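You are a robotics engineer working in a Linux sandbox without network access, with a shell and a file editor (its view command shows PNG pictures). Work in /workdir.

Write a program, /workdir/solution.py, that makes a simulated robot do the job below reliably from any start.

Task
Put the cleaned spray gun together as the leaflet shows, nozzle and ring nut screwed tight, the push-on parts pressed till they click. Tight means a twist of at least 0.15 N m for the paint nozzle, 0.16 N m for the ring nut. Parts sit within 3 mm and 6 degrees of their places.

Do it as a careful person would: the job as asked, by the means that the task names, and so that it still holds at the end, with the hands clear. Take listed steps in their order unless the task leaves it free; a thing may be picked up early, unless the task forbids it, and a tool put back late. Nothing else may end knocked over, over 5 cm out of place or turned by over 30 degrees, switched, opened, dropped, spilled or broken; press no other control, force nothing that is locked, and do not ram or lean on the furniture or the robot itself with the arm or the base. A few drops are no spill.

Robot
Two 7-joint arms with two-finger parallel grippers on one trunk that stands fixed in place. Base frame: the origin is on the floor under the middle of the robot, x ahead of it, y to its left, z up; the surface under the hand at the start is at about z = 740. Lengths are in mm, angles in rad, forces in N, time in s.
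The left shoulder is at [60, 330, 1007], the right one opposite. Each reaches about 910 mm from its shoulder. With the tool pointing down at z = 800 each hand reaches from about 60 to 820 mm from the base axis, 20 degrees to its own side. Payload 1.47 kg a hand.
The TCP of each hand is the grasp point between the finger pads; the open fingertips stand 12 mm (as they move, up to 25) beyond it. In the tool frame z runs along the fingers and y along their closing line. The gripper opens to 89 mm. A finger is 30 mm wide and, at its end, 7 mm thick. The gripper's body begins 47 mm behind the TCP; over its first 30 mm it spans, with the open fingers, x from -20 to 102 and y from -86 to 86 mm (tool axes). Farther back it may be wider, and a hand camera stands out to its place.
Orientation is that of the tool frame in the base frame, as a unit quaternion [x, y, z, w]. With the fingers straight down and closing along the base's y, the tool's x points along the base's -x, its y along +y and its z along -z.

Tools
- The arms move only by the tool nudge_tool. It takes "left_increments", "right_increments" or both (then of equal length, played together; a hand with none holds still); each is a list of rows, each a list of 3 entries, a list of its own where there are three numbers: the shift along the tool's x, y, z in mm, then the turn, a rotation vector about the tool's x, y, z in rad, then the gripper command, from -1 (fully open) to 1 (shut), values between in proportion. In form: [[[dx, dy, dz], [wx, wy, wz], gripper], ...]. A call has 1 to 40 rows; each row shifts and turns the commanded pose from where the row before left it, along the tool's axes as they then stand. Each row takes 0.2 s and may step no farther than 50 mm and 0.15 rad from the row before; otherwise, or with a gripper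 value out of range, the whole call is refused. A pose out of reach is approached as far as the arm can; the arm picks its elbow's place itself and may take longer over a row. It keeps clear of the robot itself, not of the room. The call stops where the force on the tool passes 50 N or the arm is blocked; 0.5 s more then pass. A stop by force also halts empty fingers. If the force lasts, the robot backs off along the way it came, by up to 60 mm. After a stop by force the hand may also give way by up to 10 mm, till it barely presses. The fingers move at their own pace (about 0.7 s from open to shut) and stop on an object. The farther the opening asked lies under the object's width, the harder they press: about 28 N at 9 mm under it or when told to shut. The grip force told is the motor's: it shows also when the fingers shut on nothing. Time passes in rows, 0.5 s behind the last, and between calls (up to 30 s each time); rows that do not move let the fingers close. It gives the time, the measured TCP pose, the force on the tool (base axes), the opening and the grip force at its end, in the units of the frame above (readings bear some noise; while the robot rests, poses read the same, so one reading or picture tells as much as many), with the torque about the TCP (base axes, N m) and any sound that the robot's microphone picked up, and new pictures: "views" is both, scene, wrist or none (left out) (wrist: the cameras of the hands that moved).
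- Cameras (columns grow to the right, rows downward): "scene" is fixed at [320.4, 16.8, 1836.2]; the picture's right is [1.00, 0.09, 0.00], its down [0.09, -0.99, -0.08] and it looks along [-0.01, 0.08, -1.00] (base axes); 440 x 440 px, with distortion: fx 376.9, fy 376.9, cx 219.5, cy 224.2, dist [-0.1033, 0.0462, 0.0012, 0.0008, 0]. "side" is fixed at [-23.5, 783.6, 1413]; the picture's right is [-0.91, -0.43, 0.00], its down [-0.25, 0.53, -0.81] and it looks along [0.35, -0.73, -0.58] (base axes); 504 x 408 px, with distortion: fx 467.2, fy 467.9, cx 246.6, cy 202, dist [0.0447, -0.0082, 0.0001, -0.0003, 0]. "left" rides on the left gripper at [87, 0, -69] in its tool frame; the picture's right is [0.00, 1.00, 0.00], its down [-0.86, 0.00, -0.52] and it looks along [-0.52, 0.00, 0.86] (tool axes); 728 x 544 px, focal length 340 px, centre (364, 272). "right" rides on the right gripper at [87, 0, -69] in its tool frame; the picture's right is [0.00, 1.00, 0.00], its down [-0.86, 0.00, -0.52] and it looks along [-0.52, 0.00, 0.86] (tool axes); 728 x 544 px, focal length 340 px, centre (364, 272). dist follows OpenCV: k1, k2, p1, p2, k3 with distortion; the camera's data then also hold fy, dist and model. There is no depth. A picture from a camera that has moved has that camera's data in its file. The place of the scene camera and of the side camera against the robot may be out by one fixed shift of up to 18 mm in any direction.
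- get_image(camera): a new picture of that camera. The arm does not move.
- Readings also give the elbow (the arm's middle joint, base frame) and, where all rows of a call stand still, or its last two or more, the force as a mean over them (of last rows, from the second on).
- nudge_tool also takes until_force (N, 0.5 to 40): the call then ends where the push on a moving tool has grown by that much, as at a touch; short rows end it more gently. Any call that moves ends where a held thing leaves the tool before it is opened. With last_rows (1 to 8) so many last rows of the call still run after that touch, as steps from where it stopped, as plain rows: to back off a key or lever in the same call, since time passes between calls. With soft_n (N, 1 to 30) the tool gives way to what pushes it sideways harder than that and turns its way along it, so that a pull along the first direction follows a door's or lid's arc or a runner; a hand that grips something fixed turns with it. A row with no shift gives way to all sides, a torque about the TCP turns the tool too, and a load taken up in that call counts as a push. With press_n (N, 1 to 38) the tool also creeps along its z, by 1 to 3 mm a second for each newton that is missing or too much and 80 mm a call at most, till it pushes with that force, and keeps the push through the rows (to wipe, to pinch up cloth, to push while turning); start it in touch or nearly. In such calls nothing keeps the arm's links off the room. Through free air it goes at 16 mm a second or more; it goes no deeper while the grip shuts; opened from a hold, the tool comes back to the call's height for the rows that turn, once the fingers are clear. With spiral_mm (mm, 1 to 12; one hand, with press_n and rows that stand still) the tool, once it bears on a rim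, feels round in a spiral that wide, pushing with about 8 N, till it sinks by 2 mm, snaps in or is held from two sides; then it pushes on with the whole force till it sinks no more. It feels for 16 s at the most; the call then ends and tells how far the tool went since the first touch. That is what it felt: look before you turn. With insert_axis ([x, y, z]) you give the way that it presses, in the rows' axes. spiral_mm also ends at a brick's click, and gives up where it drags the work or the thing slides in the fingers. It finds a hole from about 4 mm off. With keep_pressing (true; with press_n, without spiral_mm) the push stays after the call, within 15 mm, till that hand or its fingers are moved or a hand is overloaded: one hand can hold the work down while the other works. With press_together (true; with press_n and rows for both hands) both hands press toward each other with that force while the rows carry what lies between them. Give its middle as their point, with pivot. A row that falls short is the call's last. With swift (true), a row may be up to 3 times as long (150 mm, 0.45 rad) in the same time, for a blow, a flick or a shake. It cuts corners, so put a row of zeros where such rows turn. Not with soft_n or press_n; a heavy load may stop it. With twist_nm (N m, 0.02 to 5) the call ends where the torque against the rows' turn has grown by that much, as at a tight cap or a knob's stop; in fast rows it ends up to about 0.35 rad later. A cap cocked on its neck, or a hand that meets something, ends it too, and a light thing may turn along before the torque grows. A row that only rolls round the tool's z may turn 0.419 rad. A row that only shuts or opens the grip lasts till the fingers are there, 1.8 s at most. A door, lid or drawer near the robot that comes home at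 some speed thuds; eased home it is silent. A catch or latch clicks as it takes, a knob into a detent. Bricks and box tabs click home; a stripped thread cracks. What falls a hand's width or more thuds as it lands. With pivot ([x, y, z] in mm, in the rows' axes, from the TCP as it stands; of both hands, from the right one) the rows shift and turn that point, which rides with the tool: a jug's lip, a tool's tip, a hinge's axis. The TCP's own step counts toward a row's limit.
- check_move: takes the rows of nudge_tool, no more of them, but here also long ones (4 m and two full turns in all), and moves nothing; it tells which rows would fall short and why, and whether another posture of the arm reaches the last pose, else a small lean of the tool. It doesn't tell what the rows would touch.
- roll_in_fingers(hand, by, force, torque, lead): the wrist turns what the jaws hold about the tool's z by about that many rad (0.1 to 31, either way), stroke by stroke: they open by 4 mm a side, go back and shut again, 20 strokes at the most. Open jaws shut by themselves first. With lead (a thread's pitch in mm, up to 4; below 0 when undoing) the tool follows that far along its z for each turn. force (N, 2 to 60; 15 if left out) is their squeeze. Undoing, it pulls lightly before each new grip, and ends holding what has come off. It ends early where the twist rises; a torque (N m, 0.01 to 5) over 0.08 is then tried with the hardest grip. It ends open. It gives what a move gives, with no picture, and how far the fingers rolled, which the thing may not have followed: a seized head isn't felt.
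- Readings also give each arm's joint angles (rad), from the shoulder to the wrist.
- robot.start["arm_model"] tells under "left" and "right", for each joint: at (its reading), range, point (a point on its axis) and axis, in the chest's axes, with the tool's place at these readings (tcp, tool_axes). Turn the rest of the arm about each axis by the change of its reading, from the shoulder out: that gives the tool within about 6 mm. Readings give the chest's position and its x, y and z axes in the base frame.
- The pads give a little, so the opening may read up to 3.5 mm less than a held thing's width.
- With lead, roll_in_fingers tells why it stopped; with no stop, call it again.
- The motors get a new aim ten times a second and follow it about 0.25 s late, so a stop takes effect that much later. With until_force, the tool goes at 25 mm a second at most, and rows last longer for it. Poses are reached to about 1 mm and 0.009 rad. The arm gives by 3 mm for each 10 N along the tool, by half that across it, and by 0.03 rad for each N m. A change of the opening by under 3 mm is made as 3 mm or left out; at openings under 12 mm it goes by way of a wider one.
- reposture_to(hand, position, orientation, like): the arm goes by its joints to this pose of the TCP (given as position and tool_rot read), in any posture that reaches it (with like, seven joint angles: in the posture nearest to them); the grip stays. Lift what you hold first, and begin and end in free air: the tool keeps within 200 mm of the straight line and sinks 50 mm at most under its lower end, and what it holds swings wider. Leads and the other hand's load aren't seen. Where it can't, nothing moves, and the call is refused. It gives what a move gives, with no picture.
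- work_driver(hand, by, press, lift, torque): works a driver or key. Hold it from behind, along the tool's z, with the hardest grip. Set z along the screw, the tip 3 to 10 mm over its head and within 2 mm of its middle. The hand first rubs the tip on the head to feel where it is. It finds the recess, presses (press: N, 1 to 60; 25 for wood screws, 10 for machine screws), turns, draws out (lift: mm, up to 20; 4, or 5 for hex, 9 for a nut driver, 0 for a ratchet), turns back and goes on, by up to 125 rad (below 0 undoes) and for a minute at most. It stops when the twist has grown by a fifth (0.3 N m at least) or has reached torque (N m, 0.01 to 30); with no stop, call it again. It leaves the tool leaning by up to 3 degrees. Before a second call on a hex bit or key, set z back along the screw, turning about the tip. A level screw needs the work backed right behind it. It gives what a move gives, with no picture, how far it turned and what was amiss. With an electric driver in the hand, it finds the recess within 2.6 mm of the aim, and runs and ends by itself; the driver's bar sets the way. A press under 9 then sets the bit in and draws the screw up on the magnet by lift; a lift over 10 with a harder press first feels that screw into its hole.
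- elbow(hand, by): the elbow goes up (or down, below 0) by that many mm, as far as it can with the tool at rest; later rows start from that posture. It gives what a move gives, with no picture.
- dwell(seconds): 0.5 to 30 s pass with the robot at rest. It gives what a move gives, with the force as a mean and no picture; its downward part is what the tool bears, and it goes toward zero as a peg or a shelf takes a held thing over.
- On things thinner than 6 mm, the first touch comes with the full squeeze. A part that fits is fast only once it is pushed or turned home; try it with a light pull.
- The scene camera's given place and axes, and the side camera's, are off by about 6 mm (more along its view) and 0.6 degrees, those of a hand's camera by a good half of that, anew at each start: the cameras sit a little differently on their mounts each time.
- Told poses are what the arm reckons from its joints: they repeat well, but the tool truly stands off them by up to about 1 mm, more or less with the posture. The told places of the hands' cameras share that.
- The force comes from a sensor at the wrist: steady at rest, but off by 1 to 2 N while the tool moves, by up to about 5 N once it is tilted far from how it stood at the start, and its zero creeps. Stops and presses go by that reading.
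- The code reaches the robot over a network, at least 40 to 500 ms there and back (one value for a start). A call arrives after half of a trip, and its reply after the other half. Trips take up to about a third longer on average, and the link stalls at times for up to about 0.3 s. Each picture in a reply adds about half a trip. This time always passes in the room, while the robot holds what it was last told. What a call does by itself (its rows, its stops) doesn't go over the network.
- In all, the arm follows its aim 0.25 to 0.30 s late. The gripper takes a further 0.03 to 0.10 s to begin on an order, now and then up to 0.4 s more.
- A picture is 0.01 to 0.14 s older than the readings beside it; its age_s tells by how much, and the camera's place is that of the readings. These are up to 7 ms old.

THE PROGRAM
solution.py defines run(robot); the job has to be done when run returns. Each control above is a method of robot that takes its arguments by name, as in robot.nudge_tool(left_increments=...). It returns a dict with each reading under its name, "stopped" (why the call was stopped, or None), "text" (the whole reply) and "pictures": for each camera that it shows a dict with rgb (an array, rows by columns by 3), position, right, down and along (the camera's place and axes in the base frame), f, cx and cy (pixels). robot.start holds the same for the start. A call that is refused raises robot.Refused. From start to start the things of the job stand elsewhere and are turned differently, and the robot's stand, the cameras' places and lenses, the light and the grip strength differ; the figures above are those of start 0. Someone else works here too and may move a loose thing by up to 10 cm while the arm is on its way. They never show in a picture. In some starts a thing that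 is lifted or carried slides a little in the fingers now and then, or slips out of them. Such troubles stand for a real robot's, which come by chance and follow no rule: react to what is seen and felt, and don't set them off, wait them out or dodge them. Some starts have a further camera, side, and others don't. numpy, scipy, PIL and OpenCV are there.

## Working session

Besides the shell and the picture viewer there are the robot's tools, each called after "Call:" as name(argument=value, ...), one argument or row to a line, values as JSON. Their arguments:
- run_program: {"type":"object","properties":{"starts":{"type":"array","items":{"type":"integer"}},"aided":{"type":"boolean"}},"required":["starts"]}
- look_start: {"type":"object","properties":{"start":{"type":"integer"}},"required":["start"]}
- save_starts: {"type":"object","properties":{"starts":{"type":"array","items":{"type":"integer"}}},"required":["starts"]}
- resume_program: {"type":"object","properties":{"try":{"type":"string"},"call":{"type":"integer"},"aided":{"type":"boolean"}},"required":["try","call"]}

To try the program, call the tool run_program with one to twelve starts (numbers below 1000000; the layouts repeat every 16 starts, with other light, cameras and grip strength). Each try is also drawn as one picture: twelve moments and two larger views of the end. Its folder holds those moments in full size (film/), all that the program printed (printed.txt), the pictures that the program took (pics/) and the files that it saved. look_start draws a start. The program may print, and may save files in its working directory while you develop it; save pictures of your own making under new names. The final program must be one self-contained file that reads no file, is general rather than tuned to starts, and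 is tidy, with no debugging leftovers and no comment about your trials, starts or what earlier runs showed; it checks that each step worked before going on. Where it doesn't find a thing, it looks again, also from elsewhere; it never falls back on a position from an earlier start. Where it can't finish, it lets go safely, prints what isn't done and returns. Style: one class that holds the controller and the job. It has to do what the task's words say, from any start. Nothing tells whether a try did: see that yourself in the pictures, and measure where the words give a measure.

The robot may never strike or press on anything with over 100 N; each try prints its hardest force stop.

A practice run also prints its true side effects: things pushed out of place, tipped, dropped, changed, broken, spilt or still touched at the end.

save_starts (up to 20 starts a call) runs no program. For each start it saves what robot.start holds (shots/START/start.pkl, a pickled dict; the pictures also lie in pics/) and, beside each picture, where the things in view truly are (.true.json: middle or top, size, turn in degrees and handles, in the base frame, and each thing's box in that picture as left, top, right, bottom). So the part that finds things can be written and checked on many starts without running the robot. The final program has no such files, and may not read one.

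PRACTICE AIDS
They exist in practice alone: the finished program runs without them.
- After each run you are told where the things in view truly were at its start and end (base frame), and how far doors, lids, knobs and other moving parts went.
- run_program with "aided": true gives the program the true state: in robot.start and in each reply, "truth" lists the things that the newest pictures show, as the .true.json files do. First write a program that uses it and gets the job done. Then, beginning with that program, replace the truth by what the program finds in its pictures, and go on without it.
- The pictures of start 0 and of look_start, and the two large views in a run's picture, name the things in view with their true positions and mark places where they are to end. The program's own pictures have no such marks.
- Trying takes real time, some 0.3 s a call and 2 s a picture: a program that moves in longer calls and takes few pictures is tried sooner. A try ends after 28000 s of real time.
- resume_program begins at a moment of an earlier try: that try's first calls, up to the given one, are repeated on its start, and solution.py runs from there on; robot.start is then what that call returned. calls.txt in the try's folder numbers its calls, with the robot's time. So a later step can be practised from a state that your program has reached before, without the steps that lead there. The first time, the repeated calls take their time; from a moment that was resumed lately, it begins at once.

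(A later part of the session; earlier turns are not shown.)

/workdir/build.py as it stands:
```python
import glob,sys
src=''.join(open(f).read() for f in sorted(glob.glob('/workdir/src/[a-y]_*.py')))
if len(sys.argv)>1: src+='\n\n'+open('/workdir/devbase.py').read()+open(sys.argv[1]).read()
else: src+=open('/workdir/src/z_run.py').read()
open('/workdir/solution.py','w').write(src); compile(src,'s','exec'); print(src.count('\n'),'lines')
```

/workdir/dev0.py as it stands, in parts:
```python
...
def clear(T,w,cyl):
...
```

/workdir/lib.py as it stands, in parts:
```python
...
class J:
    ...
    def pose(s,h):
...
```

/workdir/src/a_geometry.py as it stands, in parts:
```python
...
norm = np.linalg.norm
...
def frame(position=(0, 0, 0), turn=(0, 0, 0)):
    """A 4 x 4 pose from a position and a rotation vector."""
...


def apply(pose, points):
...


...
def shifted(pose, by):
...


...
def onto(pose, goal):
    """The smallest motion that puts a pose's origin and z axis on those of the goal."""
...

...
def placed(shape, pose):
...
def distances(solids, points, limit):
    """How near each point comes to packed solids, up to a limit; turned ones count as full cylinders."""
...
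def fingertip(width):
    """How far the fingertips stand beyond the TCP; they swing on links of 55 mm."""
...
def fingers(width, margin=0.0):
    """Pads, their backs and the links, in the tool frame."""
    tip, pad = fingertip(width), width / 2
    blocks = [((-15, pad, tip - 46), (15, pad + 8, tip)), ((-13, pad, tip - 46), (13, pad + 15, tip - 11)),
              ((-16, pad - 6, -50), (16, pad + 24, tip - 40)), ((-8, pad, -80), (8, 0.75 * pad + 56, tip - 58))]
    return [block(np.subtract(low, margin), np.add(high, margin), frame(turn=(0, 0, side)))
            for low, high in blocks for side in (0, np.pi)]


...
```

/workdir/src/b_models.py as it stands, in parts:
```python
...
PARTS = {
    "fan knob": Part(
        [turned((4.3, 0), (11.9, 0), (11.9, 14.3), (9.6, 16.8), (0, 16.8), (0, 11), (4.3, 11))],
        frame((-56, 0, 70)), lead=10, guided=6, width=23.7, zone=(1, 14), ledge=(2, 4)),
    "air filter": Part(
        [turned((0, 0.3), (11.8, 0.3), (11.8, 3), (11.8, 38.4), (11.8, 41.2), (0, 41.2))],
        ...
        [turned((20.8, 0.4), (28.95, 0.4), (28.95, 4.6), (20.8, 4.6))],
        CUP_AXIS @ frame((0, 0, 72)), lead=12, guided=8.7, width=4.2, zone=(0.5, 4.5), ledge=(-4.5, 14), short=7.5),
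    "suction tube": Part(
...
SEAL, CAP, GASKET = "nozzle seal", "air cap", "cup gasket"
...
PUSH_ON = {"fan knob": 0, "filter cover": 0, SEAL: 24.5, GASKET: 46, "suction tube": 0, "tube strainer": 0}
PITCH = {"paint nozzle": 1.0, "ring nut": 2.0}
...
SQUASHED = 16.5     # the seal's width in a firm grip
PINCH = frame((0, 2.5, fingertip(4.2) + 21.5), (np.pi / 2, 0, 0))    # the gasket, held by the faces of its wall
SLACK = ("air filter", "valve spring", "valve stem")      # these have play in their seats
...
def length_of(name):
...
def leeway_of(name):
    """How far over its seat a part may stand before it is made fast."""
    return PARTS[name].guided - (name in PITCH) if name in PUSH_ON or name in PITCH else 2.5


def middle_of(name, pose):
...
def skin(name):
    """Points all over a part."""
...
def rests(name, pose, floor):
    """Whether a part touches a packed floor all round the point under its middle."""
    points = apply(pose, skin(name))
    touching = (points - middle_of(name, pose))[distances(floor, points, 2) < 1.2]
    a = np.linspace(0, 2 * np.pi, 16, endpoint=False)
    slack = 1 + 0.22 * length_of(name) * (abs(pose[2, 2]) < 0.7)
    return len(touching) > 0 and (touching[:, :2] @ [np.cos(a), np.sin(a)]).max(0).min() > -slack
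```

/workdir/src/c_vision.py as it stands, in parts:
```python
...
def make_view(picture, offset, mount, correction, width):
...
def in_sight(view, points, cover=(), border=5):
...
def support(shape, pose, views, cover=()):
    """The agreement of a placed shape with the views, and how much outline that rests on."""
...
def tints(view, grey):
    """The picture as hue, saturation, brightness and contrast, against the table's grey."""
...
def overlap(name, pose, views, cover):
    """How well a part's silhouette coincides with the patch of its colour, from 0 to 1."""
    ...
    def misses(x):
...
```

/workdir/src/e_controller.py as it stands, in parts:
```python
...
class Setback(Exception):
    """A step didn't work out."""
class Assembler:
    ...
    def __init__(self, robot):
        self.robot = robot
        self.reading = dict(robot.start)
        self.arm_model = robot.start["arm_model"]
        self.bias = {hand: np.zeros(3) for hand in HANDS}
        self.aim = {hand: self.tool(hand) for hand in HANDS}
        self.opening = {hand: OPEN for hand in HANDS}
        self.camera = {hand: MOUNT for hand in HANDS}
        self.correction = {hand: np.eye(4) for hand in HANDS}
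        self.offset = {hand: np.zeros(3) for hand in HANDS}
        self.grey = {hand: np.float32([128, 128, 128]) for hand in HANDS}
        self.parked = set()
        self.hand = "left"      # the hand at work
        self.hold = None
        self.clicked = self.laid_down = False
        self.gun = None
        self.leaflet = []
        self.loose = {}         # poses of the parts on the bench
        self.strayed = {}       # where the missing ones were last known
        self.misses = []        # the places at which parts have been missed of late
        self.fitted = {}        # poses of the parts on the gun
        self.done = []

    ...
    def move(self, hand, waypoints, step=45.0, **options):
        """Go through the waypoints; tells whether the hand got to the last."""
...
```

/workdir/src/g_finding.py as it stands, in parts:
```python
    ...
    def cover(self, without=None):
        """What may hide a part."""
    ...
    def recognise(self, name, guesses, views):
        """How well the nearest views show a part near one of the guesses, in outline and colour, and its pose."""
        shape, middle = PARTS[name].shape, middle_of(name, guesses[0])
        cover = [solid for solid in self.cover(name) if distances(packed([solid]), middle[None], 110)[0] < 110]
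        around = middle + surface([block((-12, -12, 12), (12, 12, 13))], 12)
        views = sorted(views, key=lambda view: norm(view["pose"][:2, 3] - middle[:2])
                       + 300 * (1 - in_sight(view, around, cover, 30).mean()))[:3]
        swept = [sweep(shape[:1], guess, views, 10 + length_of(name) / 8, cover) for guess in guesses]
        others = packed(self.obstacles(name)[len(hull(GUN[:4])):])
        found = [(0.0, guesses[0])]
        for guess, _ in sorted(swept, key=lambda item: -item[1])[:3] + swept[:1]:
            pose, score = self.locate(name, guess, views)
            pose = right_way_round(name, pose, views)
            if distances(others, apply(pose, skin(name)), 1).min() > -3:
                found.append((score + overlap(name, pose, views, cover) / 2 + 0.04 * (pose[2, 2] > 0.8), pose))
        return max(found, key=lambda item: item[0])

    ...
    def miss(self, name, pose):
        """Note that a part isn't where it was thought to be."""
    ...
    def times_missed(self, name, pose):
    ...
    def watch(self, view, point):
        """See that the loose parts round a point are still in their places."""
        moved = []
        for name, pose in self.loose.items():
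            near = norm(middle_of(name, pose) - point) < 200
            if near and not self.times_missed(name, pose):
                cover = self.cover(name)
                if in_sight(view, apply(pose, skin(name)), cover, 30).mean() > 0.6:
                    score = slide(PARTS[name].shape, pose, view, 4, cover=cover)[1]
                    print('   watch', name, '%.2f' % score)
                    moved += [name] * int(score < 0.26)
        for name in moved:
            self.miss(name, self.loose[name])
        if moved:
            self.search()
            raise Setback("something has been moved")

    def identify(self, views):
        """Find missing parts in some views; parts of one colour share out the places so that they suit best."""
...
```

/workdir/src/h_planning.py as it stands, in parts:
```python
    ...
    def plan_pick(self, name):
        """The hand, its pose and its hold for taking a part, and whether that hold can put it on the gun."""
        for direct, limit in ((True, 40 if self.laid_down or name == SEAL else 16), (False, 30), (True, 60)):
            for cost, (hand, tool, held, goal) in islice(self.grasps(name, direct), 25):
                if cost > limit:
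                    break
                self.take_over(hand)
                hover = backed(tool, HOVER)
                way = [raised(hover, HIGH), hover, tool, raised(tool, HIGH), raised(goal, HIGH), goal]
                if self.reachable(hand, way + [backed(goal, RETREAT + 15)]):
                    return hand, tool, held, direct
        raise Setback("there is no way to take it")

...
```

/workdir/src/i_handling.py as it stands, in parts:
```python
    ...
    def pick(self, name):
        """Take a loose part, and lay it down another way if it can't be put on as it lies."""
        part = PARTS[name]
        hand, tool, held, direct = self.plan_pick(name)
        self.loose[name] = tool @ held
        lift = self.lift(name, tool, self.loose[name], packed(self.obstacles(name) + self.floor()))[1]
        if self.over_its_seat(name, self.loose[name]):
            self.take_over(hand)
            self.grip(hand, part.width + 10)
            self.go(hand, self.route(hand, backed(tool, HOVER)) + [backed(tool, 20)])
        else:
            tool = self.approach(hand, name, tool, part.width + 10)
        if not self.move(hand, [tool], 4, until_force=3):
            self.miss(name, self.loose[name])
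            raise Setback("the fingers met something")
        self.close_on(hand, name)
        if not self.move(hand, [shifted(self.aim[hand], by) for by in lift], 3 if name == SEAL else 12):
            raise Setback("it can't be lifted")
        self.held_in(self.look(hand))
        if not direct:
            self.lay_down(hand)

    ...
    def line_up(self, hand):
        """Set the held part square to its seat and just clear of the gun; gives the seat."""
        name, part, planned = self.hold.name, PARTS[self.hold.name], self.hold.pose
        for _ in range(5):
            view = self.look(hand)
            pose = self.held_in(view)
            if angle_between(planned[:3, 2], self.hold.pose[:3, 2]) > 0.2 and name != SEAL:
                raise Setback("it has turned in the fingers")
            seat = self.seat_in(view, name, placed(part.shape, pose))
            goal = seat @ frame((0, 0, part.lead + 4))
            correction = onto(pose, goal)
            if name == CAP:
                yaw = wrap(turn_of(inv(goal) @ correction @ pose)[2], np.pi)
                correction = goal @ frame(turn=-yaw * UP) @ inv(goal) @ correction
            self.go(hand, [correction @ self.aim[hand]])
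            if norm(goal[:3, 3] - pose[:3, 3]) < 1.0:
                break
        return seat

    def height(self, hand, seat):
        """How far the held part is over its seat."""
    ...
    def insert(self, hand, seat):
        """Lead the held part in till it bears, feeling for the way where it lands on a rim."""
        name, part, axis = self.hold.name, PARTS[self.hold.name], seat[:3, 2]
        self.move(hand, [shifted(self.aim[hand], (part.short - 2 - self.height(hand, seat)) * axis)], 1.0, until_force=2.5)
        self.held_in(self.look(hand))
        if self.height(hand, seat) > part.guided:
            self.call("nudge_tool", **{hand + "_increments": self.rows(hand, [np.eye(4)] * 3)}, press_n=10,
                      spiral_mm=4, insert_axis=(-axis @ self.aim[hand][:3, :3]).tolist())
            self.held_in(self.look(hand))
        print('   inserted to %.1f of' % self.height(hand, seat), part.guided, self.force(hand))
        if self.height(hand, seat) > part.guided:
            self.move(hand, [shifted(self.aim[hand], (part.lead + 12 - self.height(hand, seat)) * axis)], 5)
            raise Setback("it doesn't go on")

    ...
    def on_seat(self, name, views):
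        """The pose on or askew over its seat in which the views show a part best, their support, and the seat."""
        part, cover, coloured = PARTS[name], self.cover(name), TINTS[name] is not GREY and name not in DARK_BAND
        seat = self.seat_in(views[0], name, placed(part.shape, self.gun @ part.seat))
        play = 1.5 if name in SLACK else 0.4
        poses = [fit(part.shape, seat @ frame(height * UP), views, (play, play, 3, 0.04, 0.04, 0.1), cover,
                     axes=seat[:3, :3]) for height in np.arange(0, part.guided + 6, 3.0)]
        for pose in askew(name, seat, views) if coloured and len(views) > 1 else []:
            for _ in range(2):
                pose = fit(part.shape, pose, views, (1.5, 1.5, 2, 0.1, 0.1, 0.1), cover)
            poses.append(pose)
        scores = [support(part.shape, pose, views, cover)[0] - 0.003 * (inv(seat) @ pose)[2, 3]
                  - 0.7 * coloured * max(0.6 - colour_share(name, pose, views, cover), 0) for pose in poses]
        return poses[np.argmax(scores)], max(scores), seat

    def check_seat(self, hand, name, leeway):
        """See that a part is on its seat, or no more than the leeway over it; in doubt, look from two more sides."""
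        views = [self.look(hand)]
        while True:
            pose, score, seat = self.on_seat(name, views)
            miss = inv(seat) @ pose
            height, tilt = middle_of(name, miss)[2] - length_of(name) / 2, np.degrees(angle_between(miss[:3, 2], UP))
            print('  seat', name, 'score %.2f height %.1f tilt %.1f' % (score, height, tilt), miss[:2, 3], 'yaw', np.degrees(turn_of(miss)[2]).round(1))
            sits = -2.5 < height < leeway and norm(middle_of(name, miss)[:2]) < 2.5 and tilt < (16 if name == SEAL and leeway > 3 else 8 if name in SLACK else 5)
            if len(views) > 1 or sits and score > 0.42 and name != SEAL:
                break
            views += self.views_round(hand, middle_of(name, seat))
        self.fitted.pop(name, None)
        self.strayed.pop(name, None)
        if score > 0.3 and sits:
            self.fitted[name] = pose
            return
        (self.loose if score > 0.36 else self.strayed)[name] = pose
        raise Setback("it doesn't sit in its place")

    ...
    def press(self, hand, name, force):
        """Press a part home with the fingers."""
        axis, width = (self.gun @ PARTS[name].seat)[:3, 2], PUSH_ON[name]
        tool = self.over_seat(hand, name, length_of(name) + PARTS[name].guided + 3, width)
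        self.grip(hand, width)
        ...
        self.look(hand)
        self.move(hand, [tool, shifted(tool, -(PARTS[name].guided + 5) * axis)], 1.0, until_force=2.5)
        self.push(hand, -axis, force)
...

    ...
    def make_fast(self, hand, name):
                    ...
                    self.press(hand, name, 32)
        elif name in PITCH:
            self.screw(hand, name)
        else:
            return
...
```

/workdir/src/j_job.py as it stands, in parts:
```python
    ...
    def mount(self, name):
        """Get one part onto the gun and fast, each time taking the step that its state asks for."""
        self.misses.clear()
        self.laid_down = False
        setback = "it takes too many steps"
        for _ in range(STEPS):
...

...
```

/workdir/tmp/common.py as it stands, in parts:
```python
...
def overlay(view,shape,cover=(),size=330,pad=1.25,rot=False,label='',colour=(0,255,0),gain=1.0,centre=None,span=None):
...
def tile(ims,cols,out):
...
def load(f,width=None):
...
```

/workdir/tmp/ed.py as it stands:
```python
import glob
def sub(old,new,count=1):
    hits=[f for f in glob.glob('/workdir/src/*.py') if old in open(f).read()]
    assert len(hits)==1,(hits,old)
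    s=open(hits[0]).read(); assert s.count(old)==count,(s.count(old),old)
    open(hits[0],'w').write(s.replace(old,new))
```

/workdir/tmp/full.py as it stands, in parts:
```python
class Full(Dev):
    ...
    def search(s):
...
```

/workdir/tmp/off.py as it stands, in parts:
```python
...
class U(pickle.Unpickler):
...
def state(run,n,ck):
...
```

```bash
cd /workdir; for s in 33 36 37 38 39; do echo "--- $s"; ./g 044 $s gasket 210 | head -14; done; echo; ./g 044 24 spring 170 | head -24
```

```text
--- 33
===== cup gasket t=1083 real=715
  plan cup gasket right direct True lean 2 az 1 held [-0.   -2.5  46.08] [0. 1. 0.] 0.6s
  CMP located cup gasket err [-0.5   0.48  0.39] tilt est 89.0 true 90.0
  CMP gripped w=5.2 s0=0.46 cup gasket err [-0.17  0.4   0.39] tilt est 89.2 true 90.0
   >> nudge_tool the right tool went since the first touch: [-7.2, 9.5, 5.6] | stopped in row 2 (right hand): it sank and bears again, or is held from two sides; the commanded pose is now the measured one
  SLID [ 0.93 -0.04 -0.68] 1.1 deg
   inserted to 10.7 of 8.7 [ 1.  -0.4  0.1]
SETBACK cup gasket it doesn't go on
  SLID [  7.04   0.59 -19.05] 0.6 deg
SETBACK cup gasket it can't be put on as it is held
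  SEARCH ['cup gasket']
   candidate cup gasket 0.40 [-119.81  -76.66   48.27] [-0.   -1.    0.01]
   candidate cup gasket 0.08 [  50.06 -285.03   37.15] [ 0.03 -1.   -0.02]
   candidate cup gasket 1.05 [-117.52  -82.38   28.88] [-0.01  1.   -0.  ]
--- 36
===== cup gasket t=839 real=647
  plan cup gasket right direct True lean 0 az 0 held [-0.   -2.5  46.08] [0. 1. 0.] 1.4s
   watch tube strainer 0.33
  CMP located cup gasket err [-1.61 -0.61  0.65] tilt est 87.9 true 90.0
  CMP gripped w=5.1 s0=0.45 cup gasket err [-0.62 -0.01  0.66] tilt est 87.9 true 90.0
  SLID [-0.46 -0.28 -0.19] 0.6 deg
   >> nudge_tool the right tool went since the first touch: [1.2, 7.5, 3.6] | stopped in row 2 (right hand): it sank and bears again, or is held from two sides; the commanded pose is now the measured one
  SLID [-6.27  6.61 10.78] 3.3 deg
   inserted to 15.7 of 8.7 [-1.2 -1.   0. ]
SETBACK cup gasket it doesn't go on
  SLID [-0.04  1.52 -0.55] 2.2 deg
  SLID [-2.3  -0.16 -1.25] 0.6 deg
  SLID [-0.86  0.65 -0.69] 0.4 deg
  SLID [-2.35  0.51 -1.17] 0.5 deg
--- 37
===== cup gasket t=1074 real=707
  plan cup gasket right direct True lean 1 az 0 held [-0.   -2.5  46.08] [0. 1. 0.] 1.4s
  CMP located cup gasket err [-1.63  0.57  0.2 ] tilt est 88.8 true 90.0
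  CMP gripped w=5.2 s0=0.57 cup gasket err [-1.86  1.    0.2 ] tilt est 89.0 true 89.0
   >> nudge_tool the right tool went since the first touch: [1.9, 7.9, 3.2] | stopped in row 2 (right hand): it sank and bears again, or is held from two sides; the commanded pose is now the measured one
   inserted to 9.5 of 8.7 [0.7 0.  0.1]
SETBACK cup gasket it doesn't go on
  SLID [ 0.29 -0.37 -0.3 ] 2.1 deg
   >> nudge_tool the right tool went since the first touch: [-2.6, 7.7, 6.0] | stopped in row 2 (right hand): it sank and bears again, or is held from two sides; the commanded pose is now the measured one
   inserted to 8.7 of 8.7 [ 1.6 -0.3  0.2]
SETBACK cup gasket it doesn't go on
SETBACK cup gasket it can't be put on as it is held
  SEARCH ['cup gasket']
   candidate cup gasket 1.09 [-115.    -83.73   28.91] [ 0.04 -1.   -0.  ]
--- 38
===== cup gasket t=1026 real=698
  plan cup gasket right direct True lean 0 az 0 held [-0.   -2.5  46.08] [0. 1. 0.] 1.3s
  CMP located cup gasket err [ 1.54 -0.61  1.1 ] tilt est 91.1 true 90.0
  CMP gripped w=5.2 s0=0.48 cup gasket err [ 1.81 -0.15  1.09] tilt est 91.1 true 91.0
   >> nudge_tool the right tool went since the first touch: [3.0, 7.6, 3.9] | stopped in row 2 (right hand): it sank and bears again, or is held from two sides; the commanded pose is now the measured one
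  SLID [-0.54  0.28  0.41] 1.7 deg
   inserted to 8.9 of 8.7 [-0.3 -2.  -0.1]
SETBACK cup gasket it doesn't go on
  SLID [-0.51  0.71  0.43] 1.4 deg
   >> nudge_tool the right tool went since the first touch: [1.3, 7.4, 4.6] | stopped in row 2 (right hand): it sank and bears again, or is held from two sides; the commanded pose is now the measured one
   inserted to 9.2 of 8.7 [-0.4 -2.3 -0.2]
SETBACK cup gasket it doesn't go on
   >> nudge_tool the right tool went since the first touch: [1.3, 0.9, -0.1]
   inserted to 8.3 of 8.7 [-0.5 -9.   1.5]
--- 39
===== cup gasket t=1013 real=722
  plan cup gasket right direct True lean 0 az -0 held [-0.   -2.5  46.08] [0. 1. 0.] 1.4s
  CMP located cup gasket err [ 0.42 -0.77  0.3 ] tilt est 91.3 true 90.0
  CMP gripped w=5.1 s0=0.61 cup gasket err [-0.   -0.58  0.29] tilt est 90.8 true 90.0
   >> nudge_tool the right tool went since the first touch: [4.2, 7.7, 2.9] | stopped in row 2 (right hand): it sank and bears again, or is held from two sides; the commanded pose is now the measured one
  SLID [-0.08  0.51  0.03] 1.4 deg
   inserted to 10.1 of 8.7 [ 0.  -1.2 -0.1]
SETBACK cup gasket it doesn't go on
  SLID [-0.31  0.28  0.31] 1.1 deg
  SLID [ 0.04 -0.23 -0.08] 0.7 deg
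   >> nudge_tool the right tool went since the first touch: [1.6, 7.3, 5.7] | stopped in row 2 (right hand): it sank and bears again, or is held from two sides; the commanded pose is now the measured one
   inserted to 9.0 of 8.7 [ 0.4 -1.2 -0.2]
SETBACK cup gasket it doesn't go on
   >> nudge_tool the right tool went since the first touch: [2.2, 7.2, 6.0] | stopped in row 2 (right hand): it sank and bears again, or is held from two sides; the commanded pose is now the measured one

===== valve spring t=348 real=360
  plan valve spring right direct False lean 30 az 135 held [15.    0.   41.53] [-0.5  -0.   -0.87] 6.1s
   watch valve spring 0.33
   watch valve spring 0.21
  SEARCH ['valve spring']
   candidate valve spring 0.73 [-55.38  31.92  17.8 ] [-0. -0.  1.]
   candidate valve spring 0.73 [-55.43  31.94  17.8 ] [-0. -0.  1.]
   candidate valve spring 0.41 [122.41 195.84  18.79] [-0.3   0.05  0.95]
   candidate valve spring 0.35 [ 31.39 105.76  19.24] [ 1.   -0.04  0.09]
   candidate valve spring 0.14 [145.42 102.61  17.8 ] [-0. -0.  1.]
   candidate valve spring 0.08 [135.96  -0.72  17.8 ] [0. 0. 1.]
   candidate valve spring 0.25 [29.5  32.46 21.34] [ 0.66  0.75 -0.03]
   candidate valve spring 0.66 [ 14.68 -12.24  32.8 ] [0. 0. 1.]
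   candidate valve spring 0.15 [ -20.77 -124.23   32.8 ] [-0.  0.  1.]
SETBACK valve spring something has been moved
SETBACK valve spring there is no way to take it
SETBACK valve spring there is no way to take it
SETBACK valve spring there is no way to take it
SETBACK valve spring there is no way to take it
SETBACK valve spring there is no way to take it
SETBACK valve spring there is no way to take it
SETBACK valve spring there is no way to take it
SETBACK valve spring there is no way to take it
SETBACK valve spring there is no way to take it
```

```bash
cd /workdir; grep -n "PINCH" src_bak3/*.py | head -3; for s in 32 34 36; do echo "--- $s"; ./g 043 $s gasket 170 | grep -v candidate | head -9; done; grep -n -A40 '===== cup gasket' runs/044_start39/log.txt | grep -e '^[0-9]*.move' -e look | cut -c1-170 | head -20
```

```text
src_bak3/b_models.py:100:PINCH = frame((0, 2.5, fingertip(4.2) + 25.5), (np.pi / 2, 0, 0))    # the gasket, held by the faces of its wall
src_bak3/d_grasps.py:25:        return PINCH[None], np.ones(1), np.ones(1, bool)
--- 32
===== cup gasket t=901 real=624
  plan cup gasket right direct True lean 0 az -0 held [-0.   -2.5  50.08] [0. 1. 0.] 1.7s
  CMP located cup gasket err [-0.97  1.22  0.72] tilt est 89.9 true 90.0
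  CMP gripped w=4.8 s0=0.59 cup gasket err [-0.58  0.81  0.72] tilt est 89.8 true 90.0
   inserted to 6.8 of 8.7 [ 1.  -1.3 -1.4]
  TRUE seat miss [ 0.53 -9.15 -1.72] tilt 90 yaw 179.0
  seat cup gasket score 0.68 height 6.6 tilt 1.4 [0.12 0.03] yaw 0.0
   pushed 1.4 [ -3.7 -16.4   5.3] True
  TRUE seat miss [ 0.53 -1.15 -0.72] tilt 90 yaw -180.0
--- 34
===== cup gasket t=1118 real=728
  plan cup gasket right direct True lean 1 az -0 held [-0.   -2.5  50.08] [0. 1. 0.] 1.5s
  CMP located cup gasket err [ 0.23 -1.54  0.89] tilt est 90.6 true 90.0
  CMP gripped w=4.8 s0=0.39 cup gasket err [ 1.5  -0.29  0.89] tilt est 90.5 true 90.0
   >> nudge_tool stopped in row 2 (right hand): the held thing left the tool; the commanded pose is now the measured one
move right False [ 473.51 -119.3   865.74] [0.1 0.5 0.1] [-0.6  0.6  0.2]  stopped in row 2 (right hand): the held thing left the tool; the commanded pose is now the meas
SETBACK cup gasket it can't be lifted
  SEARCH ['cup gasket']
  plan cup gasket right direct True lean 0 az -0 held [-0.   -2.5  50.08] [0. 1. 0.] 0.6s
--- 36
===== cup gasket t=826 real=602
  plan cup gasket right direct True lean 0 az 0 held [-0.   -2.5  50.08] [0. 1. 0.] 1.5s
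  CMP located cup gasket err [-1.56 -0.44  0.35] tilt est 89.7 true 90.0
  CMP gripped w=5.1 s0=0.39 cup gasket err [-1.35  0.13  0.35] tilt est 89.8 true 91.0
  SLID [-0.07 -0.1  -0.11] 0.6 deg
  SLID [-0.28 -0.27  0.14] 1.0 deg
SETBACK cup gasket it can't be put on as it is held
  SEARCH ['cup gasket']
  plan cup gasket left direct True lean 0 az 1 held [-0.   -2.5  50.08] [0. 1. 0.] 1.5s
808-move left True [ 475.59  109.76 1070.  ] [ 1.    0.1  -0.62] [ 0.4 -0.4  0. ]   
810-move right True [ 485.54 -168.15  955.83] [ 0.02 -0.42 -0.52] [ 0.1  0.1 -0.3]   
811-look right my/167_overlook_gasket bias [ 0.21 -1.16  0.18]
816-move right True [ 524.24 -168.2   881.33] [ 0.07 -0.66  0.25] [ 0.1 -0.2 -0.2]   
817-look right my/168_approach_gasket bias [ 0.1  -0.98 -0.06]
819-move right True [ 523.5  -169.33  846.36] [-0.2  -0.25 -0.43] [ 0.4 -0.3 -0.1]   
820-look right my/169_approach_gasket bias [-0.15 -0.39  0.18]
822-move right True [ 523.42 -169.04  821.37] [-0.06  0.75  0.51] [ 0.4 -0.1  0.2] {'until_force': 3}  
826-look right my/170_close_on_gasket bias [ 0.11 -1.61  0.31]
828-move right True [ 523.51 -169.24  902.01] [-0.4  -0.68 -0.1 ] [ 0.3  0.  -0.1]   
829-look right my/171_pick_gasket bias [ 0.14 -1.13  0.04]
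832-move right True [475.97   6.71 887.01] [ 0.36 -0.23 -0.78] [ 0.5 -0.5 -0.3]   
833-look right my/172_line_up_gasket bias [ 0.12 -0.63  0.27]
836-move right True [475.2   18.54 886.74] [ 0.22  0.03 -0.17] [ 0.2  0.  -0.1]   
837-look right my/173_line_up_gasket bias [ 0.58 -1.15 -0.07]
840-move right True [475.84  18.56 886.85] [ 0.34 -0.41  0.48] [ 0.3 -0.2 -0.3]   
842-move right False [475.82  29.41 886.87] [ 0.56 -8.86  0.26] [ 0.5 -0.8 -0.1] {'until_force': 2.5} stopped in row 5 (right hand): the force on the tool changed by as m
843-look right my/174_insert_gasket bias [-0.03 -1.    0.03]
```

```bash
cd /workdir; cat > tmp/t44.py <<'E'
exec(open('/workdir/tmp/common.py').read())
ims=[]
for f in sys.argv[1:]:
    v=load(glob.glob(f'/workdir/runs/{f.split("/")[0]}/my/{f.split("/")[1]}_*.png')[0]);d=v['d']
    p=v['tool']@d['held'][1] if d['held'] else d['gun']@PARTS[GASKET].seat
    t=[t for t in d['truth'] or [] if t['name']==GASKET]
    if t: print(f,'true',np.array(t[0]['centre'])-d['gun'][:3,3],t[0]['tilt'],t[0]['yaw'],'size',t[0]['size'],'est',middle_of(GASKET,p)-d['gun'][:3,3],'tip r %.1f'%(v['tool'][2,3]-fingertip(d['width'])-840))
    ims.append(overlay(v,placed(PARTS[GASKET].shape,p),size=380,pad=1.5,label=f,gain=1.4,colour=(0,0,255)))
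tile(ims,3,'/workdir/tmp/o.png')
E
ls runs/044_start39/my | grep gasket | grep png | sed -n 5,30p | tr '\n' ' '; python3 tmp/t44.py 044_start39/173 044_start39/174 044_start39/175
```

```text
171_pick_gasket.png 172_line_up_gasket.png 173_line_up_gasket.png 174_insert_gasket.png 175_insert_gasket.png 176_regroup_gasket.png 177_line_up_gasket.png 178_line_up_gasket.png 179_insert_gasket.png 180_insert_gasket.png 181_regroup_gasket.png 182_line_up_gasket.png 183_line_up_gasket.png 184_line_up_gasket.png 185_insert_gasket.png 186_insert_gasket.png 187_check_seat_gasket.png 188_views_round_gasket.png 189_views_round_gasket.png 190_regroup_gasket.png 191_regroup_gasket.png 192_regroup_gasket.png 193_regroup_gasket.png 194_regroup_gasket.png 195_regroup_gasket.png 196_regroup_gasket.png 044_start39/173 true [ -0.54 -90.04  99.71] 90 -176.0 size [58.0, 58.0, 5.0] est [ -0.04 -90.79  99.22] tip r 21.6
044_start39/174 true [ -0.54 -87.04 100.71] 90 -176.0 size [58.0, 58.0, 5.0] est [ -0.1  -88.16 100.21] tip r 22.6
044_start39/175 true [  2.46 -85.04 103.71] 81 -122.0 size [58.0, 58.0, 5.0] est [  2.83 -83.87 103.39] tip r 25.6
```

View /workdir/tmp/o.png

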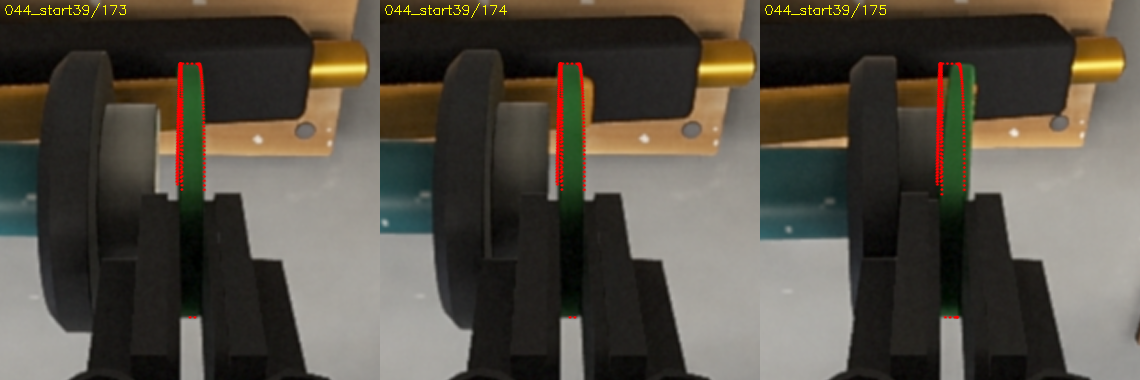

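```bash
cd /workdir; ./g 044 37 'air filter' 230 | head -8; ./g 044 38 'air filter' 170 | head -9;  ./g 044 24 'air filter' 170 | head -9; cat > tmp/t45.py <<'E'
exec(open('/workdir/tmp/off.py').read())
def load(f):
    d=U(open(f[:-4]+'.pkl','rb')).load();p=dict(d['pic']);p['rgb']=cv2.imread(f[:-4]+'.png')[:,:,::-1]
    v=make_view(p,d['offset'],d['camera'],d['correction'],d['width']);v['d']=d;v['tints']=tints(v,d['grey']);return v
j=state('044',24,'spring');vs=[load(f) for f in sorted(glob.glob('/workdir/runs/044_start24/my/*overlook_spring.png'))[1:4]]
n='valve spring';cov=j.cover(n)
for p in (j.loose[n],j.gun@frame((14.68,-12.24,15))):
    print(support(PARTS[n].shape,p,vs,cov),overlap(n,p,vs,cov),[in_sight(v,apply(p,skin(n)),cov).mean() for v in vs])
E
python3 tmp/t45.py
```

```text
===== air filter t=219 real=258
  plan air filter left direct True lean 0 az -60 held [ 0.    0.   53.92] [ 0. -0. -1.] 0.6s
  CMP located air filter err [-1.62  0.96 -0.5 ] tilt est 0.0 true 0.0
  CMP gripped w=23.6 s0=0.35 air filter err [-1.19  1.   -0.5 ] tilt est 0.3 true 0.0
   >> nudge_tool stopped in row 3 (left hand): the held thing left the tool; the commanded pose is now the measured one
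move left False [423.55  20.75 895.28] [-86.92  -8.56 -11.41] [0.1 0.5 0.4]  stopped in row 3 (left hand): the held thing left the tool; the commanded pose is now the measured one [0.094, -0.059, 0.754, 2.346, 0.058, 0.84, -0.119]
SETBACK air filter the hand didn't get there
  SEARCH ['air filter']
===== air filter t=228 real=276
  plan air filter left direct True lean 4 az -8 held [-18.44   0.    54.21] [ 0.26 -0.   -0.97] 1.9s
   watch air filter 0.28
SETBACK air filter it doesn't lie as planned
  plan air filter left direct True lean 0 az 0 held [ 0.    0.   53.92] [ 0. -0. -1.] 0.6s
  CMP located air filter err [ 1.29 -0.02  0.39] tilt est 0.0 true 0.0
  CMP gripped w=23.2 s0=0.31 air filter err [ 1.08 -0.24  0.39] tilt est 0.2 true 1.0
   >> nudge_tool the left tool went since the first touch: [-0.7, 0.1, -27.2] | stopped in row 2 (left hand): it sank and bears again, or is held from two sides; the comm
   inserted to 5.6 of 20 [0.5 1.  0.9]
===== air filter t=208 real=278
  plan air filter left direct True lean 0 az -30 held [ 0.    0.   53.92] [ 0. -0. -1.] 0.5s
   watch air filter 0.01
  SEARCH ['air filter']
   candidate air filter 0.04 [ -5.95 182.75  26.3 ] [0. 0. 1.]
   candidate air filter 0.97 [ 55.94 259.59  26.29] [-0. -0.  1.]
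   candidate air filter 0.34 [28.67 79.59 26.82] [-0. -1.  0.]
   candidate air filter 0.00 [-117.54  369.83   20.3 ] [0. 0. 1.]
   candidate air filter 0.14 [130.44 212.2   26.3 ] [-0.  0.  1.]
(np.float64(0.38566637732351206), np.float64(126.4135674543904)) 0.6023391812865497 [np.float64(1.0), np.float64(1.0), np.float64(1.0)]
(np.float64(0.6164451688849482), np.float64(6.078625926565754)) 0.0 [np.float64(0.0), np.float64(0.053125), np.float64(0.0)]
```

```bash
cd /workdir/tmp; cat > e6.py <<'E'
from ed import sub
sub('fingertip(4.2) + 21.5)','fingertip(4.2) + 25)')
sub('''            if distances(others, apply(pose, skin(name)), 1).min() > -3:
''','''            points = apply(pose, skin(name))
            if distances(others, points, 1).min() > -3 and sum(in_sight(view, points, cover).mean() for view in views) > 0.5:
''')
sub('''            correction = onto(pose, goal)
''','''            if name == GASKET:    # it is hung on a little high, so that the finger clears the flange
                goal = shifted(goal, max(PINCH[2, 3] + 0.5 - self.hold.pose[2, 3], 0.5) * -view["tool"][:3, 2])
            correction = onto(pose, goal)
''')
sub('''        self.move(hand, [shifted(self.aim[hand], (part.short - 2 - self.height(hand, seat)) * axis)], 1.0, until_force=2.5)
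''','''        goal = shifted(self.aim[hand], (part.short - 2 - self.height(hand, seat)) * axis)
        self.move(hand, [goal], 1.0, until_force=7 if name == GASKET else 2.5)
''')
sub('''        raise Setback("there is no way to take it")''','''        self.miss(name, self.loose[name])
        raise Setback("there is no way to take it")''')
sub('''        for name in moved:
            self.miss(name, self.loose[name])
        if moved:
            self.search()
''','''        if moved:
            self.strayed.update({name: self.loose.pop(name) for name in moved})
            self.doubted += moved
            self.search()
''')
sub('''            if near and not self.times_missed(name, pose):''','''            if near and self.doubted.count(name) < 2:''')
sub('''        self.misses = []        # the places at which parts have been missed of late
''','''        self.doubted = []       # the parts that have seemed moved of late
        self.misses = []        # and the places at which the fingers have missed them
''')
sub('''        self.misses.clear()
        self.laid_down = False
''','''        self.doubted, self.misses, self.laid_down = [], [], False
''')
sub('''            sits = -2.5 < height < leeway and norm(middle_of(name, miss)[:2]) < 2.5 and tilt < (16 if name == SEAL and leeway > 3 else 8 if name in SLACK else 5)
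''','''            allowed = 16 if name in (SEAL, GASKET) and leeway > 3 else 8 if name in SLACK else 5
            sits = -2.5 < height < leeway and norm(middle_of(name, miss)[:2]) < 2.5 and tilt < allowed
''')
sub('''    return PARTS[name].guided - (name in PITCH) if name in PUSH_ON or name in PITCH else 2.5''',
'''    if name in PITCH:
        return PARTS[name].guided - 1
    return PARTS[name].guided + 3 * (name == GASKET) if name in PUSH_ON else 2.5''')
sub('''length_of(name) + PARTS[name].guided + 3, width)''','''length_of(name) + leeway_of(name) + 3, width)''')
sub('''-(PARTS[name].guided + 5) * axis)]''','''-(leeway_of(name) + 5) * axis)]''')
sub('''for height in np.arange(0, part.guided + 6, 3.0)]''','''for height in np.arange(0, max(part.guided, leeway_of(name)) + 6, 3.0)]''')
sub('''((-13, pad, tip - 46), (13, pad + 15, tip - 11))''','''((-13, pad, tip - 46), (13, pad + 15, tip - 9))''')
sub('''lead=12, guided=8.7, width=4.2''','''lead=12, guided=9.2, width=4.2''')
E
python3 e6.py; cd ..; python3 tmp/t39.py 8 1;  python3 build.py tmp/full.py
```

```text
8 True spring 20(r45/45) I8(r30/30) | nozzle 20(r24/90) I6(r24/0) | strainer 13(r30/30)
1 True nozzle NONE I15(r15/15) | baffle 6(l15/15) | strainer 13(r30/30)
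1929 lines
```

Call:
run_program(
  starts=[24,41,42,43,44,45],
  aided=true,
)

```text
start 24: the program ran to its end; ended at 1309 s after 706 calls; force stops 0; side effects: none; picture: runs/045_start24/film.png
truly, at the start (base frame, mm): valve spring middle [419.0, -8.0, 758.0], turned 63.0 degrees; valve stem middle [355.0, -138.0, 766.0], turned 42.0 degrees; nozzle seal middle [325.0, 240.0, 757.0], turned -90.0 degrees; air baffle middle [587.0, -146.0, 746.0], turned -77.0 degrees; air cap middle [545.0, 60.0, 764.0], turned -161.0 degrees; air filter middle [484.0, 138.0, 767.0], turned 109.0 degrees; paint nozzle middle [412.0, -196.0, 751.0], turned -7.0 degrees; ring nut middle [343.0, 300.0, 758.0], turned -93.0 degrees; filter cover middle [302.0, -52.0, 750.0], turned 131.0 degrees; fan knob middle [442.0, 83.0, 754.0], turned -131.0 degrees; cup gasket middle [523.0, -317.0, 775.0], turned -180.0 degrees; suction tube middle [414.0, -310.0, 763.0], turned 0.0 degrees; tube strainer middle [331.0, -314.0, 764.0], turned 180.0 degrees
truly, at the end (base frame, mm): valve spring middle [475.0, -40.0, 863.0], turned -44.0 degrees; valve stem middle [475.0, -40.0, 882.0], turned 15.0 degrees; nozzle seal middle [475.0, -40.0, 867.0], turned -114.0 degrees; air baffle middle [476.0, -40.0, 871.0], turned -75.0 degrees; air cap middle [475.0, -40.0, 898.0], turned 90.0 degrees; air filter middle [475.0, 20.0, 811.0], turned 81.0 degrees; paint nozzle middle [475.0, -40.0, 890.0], turned 122.0 degrees; ring nut middle [475.0, -40.0, 872.0], turned -132.0 degrees; filter cover middle [475.0, 20.0, 827.0], turned 146.0 degrees; fan knob middle [419.0, -40.0, 819.0], turned -130.0 degrees; cup gasket middle [475.0, -114.0, 840.0], turned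 -180.0 degrees; suction tube middle [475.0, -162.0, 840.0], turned 0.0 degrees; tube strainer middle [475.0, -214.0, 840.0], turned 179.0 degrees; bubble level middle [330.0, 460.0, 759.0], turned -90.0 degrees; paint sieve middle [410.0, 460.0, 762.0], turned -90.0 degrees; flow cup middle [510.0, 460.0, 781.0], turned -90.0 degrees
valve spring something has been moved | air baffle something has been moved | The spray gun is put together. | END t=1308 real=1187

start 41: the program ran to its end; ended at 946 s after 539 calls; force stops 0; side effects: none; picture: runs/045_start41/film.png
truly, at the start (base frame, mm): valve spring middle [417.0, 201.0, 764.0], turned -35.0 degrees; valve stem middle [346.0, 454.0, 766.0], turned -158.0 degrees; nozzle seal middle [325.0, 340.0, 757.0], turned -90.0 degrees; air baffle middle [542.0, 62.0, 746.0], turned 50.0 degrees; air cap middle [637.0, 382.0, 761.0], turned 12.0 degrees; air filter middle [520.0, 239.0, 767.0], turned -147.0 degrees; paint nozzle middle [376.0, 11.0, 754.0], turned 36.0 degrees; ring nut middle [300.0, 154.0, 758.0], turned 66.0 degrees; filter cover middle [541.0, 372.0, 756.0], turned 30.0 degrees; fan knob middle [396.0, 111.0, 748.0], turned 83.0 degrees; cup gasket middle [523.0, -217.0, 775.0], turned 180.0 degrees; suction tube middle [414.0, -210.0, 763.0], turned 0.0 degrees; tube strainer middle [331.0, -214.0, 764.0], turned 180.0 degrees
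truly, at the end (base frame, mm): valve spring middle [475.0, 60.0, 863.0], turned -53.0 degrees; valve stem middle [476.0, 60.0, 882.0], turned 171.0 degrees; nozzle seal middle [475.0, 59.0, 867.0], turned -121.0 degrees; air baffle middle [542.0, 62.0, 746.0], turned 50.0 degrees; air cap middle [637.0, 382.0, 761.0], turned 12.0 degrees; air filter middle [475.0, 120.0, 811.0], turned -174.0 degrees; paint nozzle middle [336.0, -7.0, 751.0], turned 43.0 degrees; ring nut middle [300.0, 154.0, 758.0], turned 66.0 degrees; filter cover middle [475.0, 120.0, 827.0], turned -31.0 degrees; fan knob middle [419.0, 60.0, 819.0], turned -22.0 degrees; cup gasket middle [523.0, -217.0, 775.0], turned 180.0 degrees; suction tube middle [414.0, -210.0, 763.0], turned 0.0 degrees; tube strainer middle [331.0, -214.0, 764.0], turned 180.0 degrees; bubble level middle [330.0, 560.0, 759.0], turned -90.0 degrees; paint sieve middle [410.0, 560.0, 762.0], turned -90.0 degrees; flow cup middle [510.0, 560.0, 781.0], turned -90.0 degrees
paint nozzle the hand didn't get there | Stopped (paint nozzle: the hand didn't get there). Not done: paint nozzle, air baffle, air | END t=946 real=821

start 42: the program ran to its end; ended at 1292 s after 717 calls; force stops 0; side effects: none; picture: runs/045_start42/film.png
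truly, at the start (base frame, mm): valve spring middle [298.0, -62.0, 758.0], turned 77.0 degrees; valve stem middle [426.0, 537.0, 766.0], turned 46.0 degrees; nozzle seal middle [275.0, 390.0, 757.0], turned -90.0 degrees; air baffle middle [222.0, 110.0, 746.0], turned -76.0 degrees; air cap middle [317.0, 494.0, 761.0], turned -125.0 degrees; air filter middle [307.0, 342.0, 767.0], turned 2.0 degrees; paint nozzle middle [350.0, 292.0, 760.0], turned 103.0 degrees; ring nut middle [292.0, 31.0, 754.0], turned 86.0 degrees; filter cover middle [475.0, 288.0, 756.0], turned 96.0 degrees; fan knob middle [492.0, 435.0, 753.0], turned 99.0 degrees; cup gasket middle [473.0, -167.0, 775.0], turned -180.0 degrees; suction tube middle [364.0, -160.0, 763.0], turned 0.0 degrees; tube strainer middle [281.0, -164.0, 764.0], turned 180.0 degrees; flow cup middle [460.0, 610.0, 781.0], turned -90.0 degrees; paint sieve middle [360.0, 610.0, 762.0], turned -90.0 degrees; bubble level middle [280.0, 610.0, 759.0], turned -90.0 degrees
truly, at the end (base frame, mm): valve spring middle [425.0, 110.0, 863.0], turned 108.0 degrees; valve stem middle [426.0, 110.0, 882.0], turned -44.0 degrees; nozzle seal middle [425.0, 110.0, 867.0], turned -140.0 degrees; air baffle middle [426.0, 110.0, 871.0], turned -52.0 degrees; air cap middle [425.0, 110.0, 898.0], turned 90.0 degrees; air filter middle [425.0, 171.0, 811.0], turned -42.0 degrees; paint nozzle middle [425.0, 110.0, 890.0], turned -50.0 degrees; ring nut middle [425.0, 110.0, 872.0], turned 111.0 degrees; filter cover middle [425.0, 170.0, 827.0], turned 37.0 degrees; fan knob middle [369.0, 110.0, 819.0], turned 62.0 degrees; cup gasket middle [425.0, 36.0, 840.0], turned -180.0 degrees; suction tube middle [425.0,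 -12.0, 840.0], turned 1.0 degrees; tube strainer middle [425.0, -64.0, 840.0], turned 178.0 degrees; flow cup middle [460.0, 610.0, 781.0], turned -90.0 degrees; paint sieve middle [360.0, 610.0, 762.0], turned -90.0 degrees
fan knob it doesn't lie as planned | fan knob something has been moved | fan knob it doesn't go on | air baffle it doesn't sit in its place | The spray gun is put together. | END t=1292 real=1167

start 43: the program ran to its end; ended at 1190 s after 581 calls; force stops 0; side effects: none; picture: runs/045_start43/film.png
truly, at the start (base frame, mm): valve spring middle [358.0, -43.0, 758.0], turned -110.0 degrees; valve stem middle [319.0, 127.0, 766.0], turned 50.0 degrees; nozzle seal middle [325.0, 390.0, 757.0], turned -90.0 degrees; air baffle middle [314.0, 490.0, 746.0], turned -53.0 degrees; air cap middle [391.0, 68.0, 761.0], turned 166.0 degrees; air filter middle [281.0, 148.0, 761.0], turned -4.0 degrees; paint nozzle middle [289.0, -16.0, 754.0], turned 30.0 degrees; ring nut middle [590.0, 93.0, 754.0], turned -82.0 degrees; filter cover middle [322.0, 76.0, 750.0], turned -165.0 degrees; fan knob middle [690.0, 357.0, 748.0], turned 43.0 degrees; cup gasket middle [523.0, -167.0, 775.0], turned 180.0 degrees; suction tube middle [414.0, -160.0, 763.0], turned 0.0 degrees; tube strainer middle [331.0, -164.0, 764.0], turned 180.0 degrees; flow cup middle [510.0, 610.0, 781.0], turned -90.0 degrees; paint sieve middle [410.0, 610.0, 762.0], turned -90.0 degrees; bubble level middle [330.0, 610.0, 759.0], turned -90.0 degrees
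truly, at the end (base frame, mm): valve spring middle [475.0, 110.0, 863.0], turned -102.0 degrees; valve stem middle [476.0, 110.0, 882.0], turned 66.0 degrees; nozzle seal middle [475.0, 110.0, 867.0], turned -141.0 degrees; air baffle middle [476.0, 110.0, 871.0], turned -113.0 degrees; air cap middle [475.0, 110.0, 898.0], turned -89.0 degrees; air filter middle [474.0, 170.0, 811.0], turned -6.0 degrees; paint nozzle middle [475.0, 110.0, 890.0], turned 72.0 degrees; ring nut middle [475.0, 110.0, 872.0], turned -71.0 degrees; filter cover middle [475.0, 170.0, 827.0], turned 179.0 degrees; fan knob middle [419.0, 110.0, 819.0], turned 40.0 degrees; cup gasket middle [475.0, 35.0, 840.0], turned 180.0 degrees; suction tube middle [475.0, -12.0, 840.0], turned 0.0 degrees; tube strainer middle [475.0, -64.0, 840.0], turned 179.0 degrees; bubble level middle [330.0, 610.0, 759.0], turned -90.0 degrees; paint sieve middle [410.0, 610.0, 762.0], turned -90.0 degrees; flow cup middle [510.0, 610.0, 781.0], turned -90.0 degrees
The spray gun is put together. | END t=1190 real=1037

start 44: the program ran to its end; ended at 1113 s after 571 calls; force stops 0; side effects: none; picture: runs/045_start44/film.png
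truly, at the start (base frame, mm): valve spring middle [412.0, -32.0, 758.0], turned 69.0 degrees; valve stem middle [435.0, 62.0, 766.0], turned -165.0 degrees; nozzle seal middle [375.0, 290.0, 757.0], turned -90.0 degrees; air baffle middle [361.0, 43.0, 746.0], turned -71.0 degrees; air cap middle [325.0, 201.0, 764.0], turned -145.0 degrees; air filter middle [598.0, 267.0, 767.0], turned 152.0 degrees; paint nozzle middle [504.0, 225.0, 760.0], turned 10.0 degrees; ring nut middle [440.0, 391.0, 754.0], turned -2.0 degrees; filter cover middle [593.0, 51.0, 750.0], turned -95.0 degrees; fan knob middle [540.0, 335.0, 753.0], turned 152.0 degrees; cup gasket middle [573.0, -267.0, 775.0], turned 180.0 degrees; suction tube middle [464.0, -260.0, 763.0], turned 0.0 degrees; tube strainer middle [381.0, -264.0, 764.0], turned 180.0 degrees
truly, at the end (base frame, mm): valve spring middle [525.0, 10.0, 863.0], turned 52.0 degrees; valve stem middle [525.0, 11.0, 882.0], turned -147.0 degrees; nozzle seal middle [525.0, 10.0, 867.0], turned -112.0 degrees; air baffle middle [525.0, 10.0, 871.0], turned -55.0 degrees; air cap middle [526.0, 10.0, 898.0], turned -90.0 degrees; air filter middle [525.0, 69.0, 811.0], turned 102.0 degrees; paint nozzle middle [525.0, 10.0, 890.0], turned 25.0 degrees; ring nut middle [525.0, 10.0, 872.0], turned -51.0 degrees; filter cover middle [525.0, 70.0, 827.0], turned 160.0 degrees; fan knob middle [469.0, 10.0, 819.0], turned -14.0 degrees; cup gasket middle [525.0, -65.0, 840.0], turned 180.0 degrees; suction tube middle [525.0, -112.0, 840.0], turned 0.0 degrees; tube strainer middle [525.0, -164.0, 840.0], turned 178.0 degrees; bubble level middle [380.0, 510.0, 759.0], turned -90.0 degrees; paint sieve middle [460.0, 510.0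, 762.0], turned -90.0 degrees; flow cup middle [560.0, 510.0, 781.0], turned -90.0 degrees
The spray gun is put together. | END t=1113 real=1060

start 45: the program ran to its end; ended at 1055 s after 612 calls; force stops 0; side effects: none; picture: runs/045_start45/film.png
truly, at the start (base frame, mm): valve spring middle [394.0, 66.0, 758.0], turned -105.0 degrees; valve stem middle [462.0, 69.0, 766.0], turned 151.0 degrees; nozzle seal middle [375.0, 290.0, 757.0], turned -90.0 degrees; air baffle middle [573.0, 206.0, 752.0], turned -97.0 degrees; air cap middle [590.0, 320.0, 767.0], turned 75.0 degrees; air filter middle [356.0, 62.0, 761.0], turned 177.0 degrees; paint nozzle middle [602.0, 28.0, 754.0], turned 14.0 degrees; ring nut middle [364.0, 409.0, 754.0], turned -154.0 degrees; filter cover middle [549.0, 407.0, 750.0], turned 77.0 degrees; fan knob middle [772.0, 231.0, 748.0], turned -132.0 degrees; cup gasket middle [573.0, -267.0, 775.0], turned 180.0 degrees; suction tube middle [464.0, -260.0, 763.0], turned 0.0 degrees; tube strainer middle [381.0, -264.0, 764.0], turned 180.0 degrees; leaflet middle [813.0, -53.0, 873.0], turned -95.0 degrees; bubble level middle [380.0, 510.0, 759.0], turned -90.0 degrees; paint sieve middle [460.0, 510.0, 762.0], turned -90.0 degrees
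truly, at the end (base frame, mm): valve spring middle [525.0, 10.0, 863.0], turned -105.0 degrees; valve stem middle [525.0, 9.0, 882.0], turned 136.0 degrees; nozzle seal middle [525.0, 10.0, 867.0], turned -122.0 degrees; air baffle middle [525.0, 10.0, 871.0], turned -113.0 degrees; air cap middle [525.0, 10.0, 898.0], turned 88.0 degrees; air filter middle [525.0, 70.0, 811.0], turned 171.0 degrees; paint nozzle middle [525.0, 10.0, 890.0], turned 72.0 degrees; ring nut middle [525.0, 10.0, 872.0], turned 167.0 degrees; filter cover middle [525.0, 70.0, 827.0], turned -58.0 degrees; fan knob middle [469.0, 10.0, 819.0], turned -131.0 degrees; cup gasket middle [525.0, -65.0, 840.0], turned 180.0 degrees; suction tube middle [525.0, -112.0, 840.0], turned 0.0 degrees; tube strainer middle [525.0, -164.0, 840.0], turned 178.0 degrees; bubble level middle [380.0, 510.0, 759.0], turned -90.0 degrees; paint sieve middle [460.0, 510.0, 762.0], turned -90.0 degrees; flow cup middle [560.0, 510.0, 781.0], turned -90.0 degrees
The spray gun is put together. | END t=1055 real=1043
```

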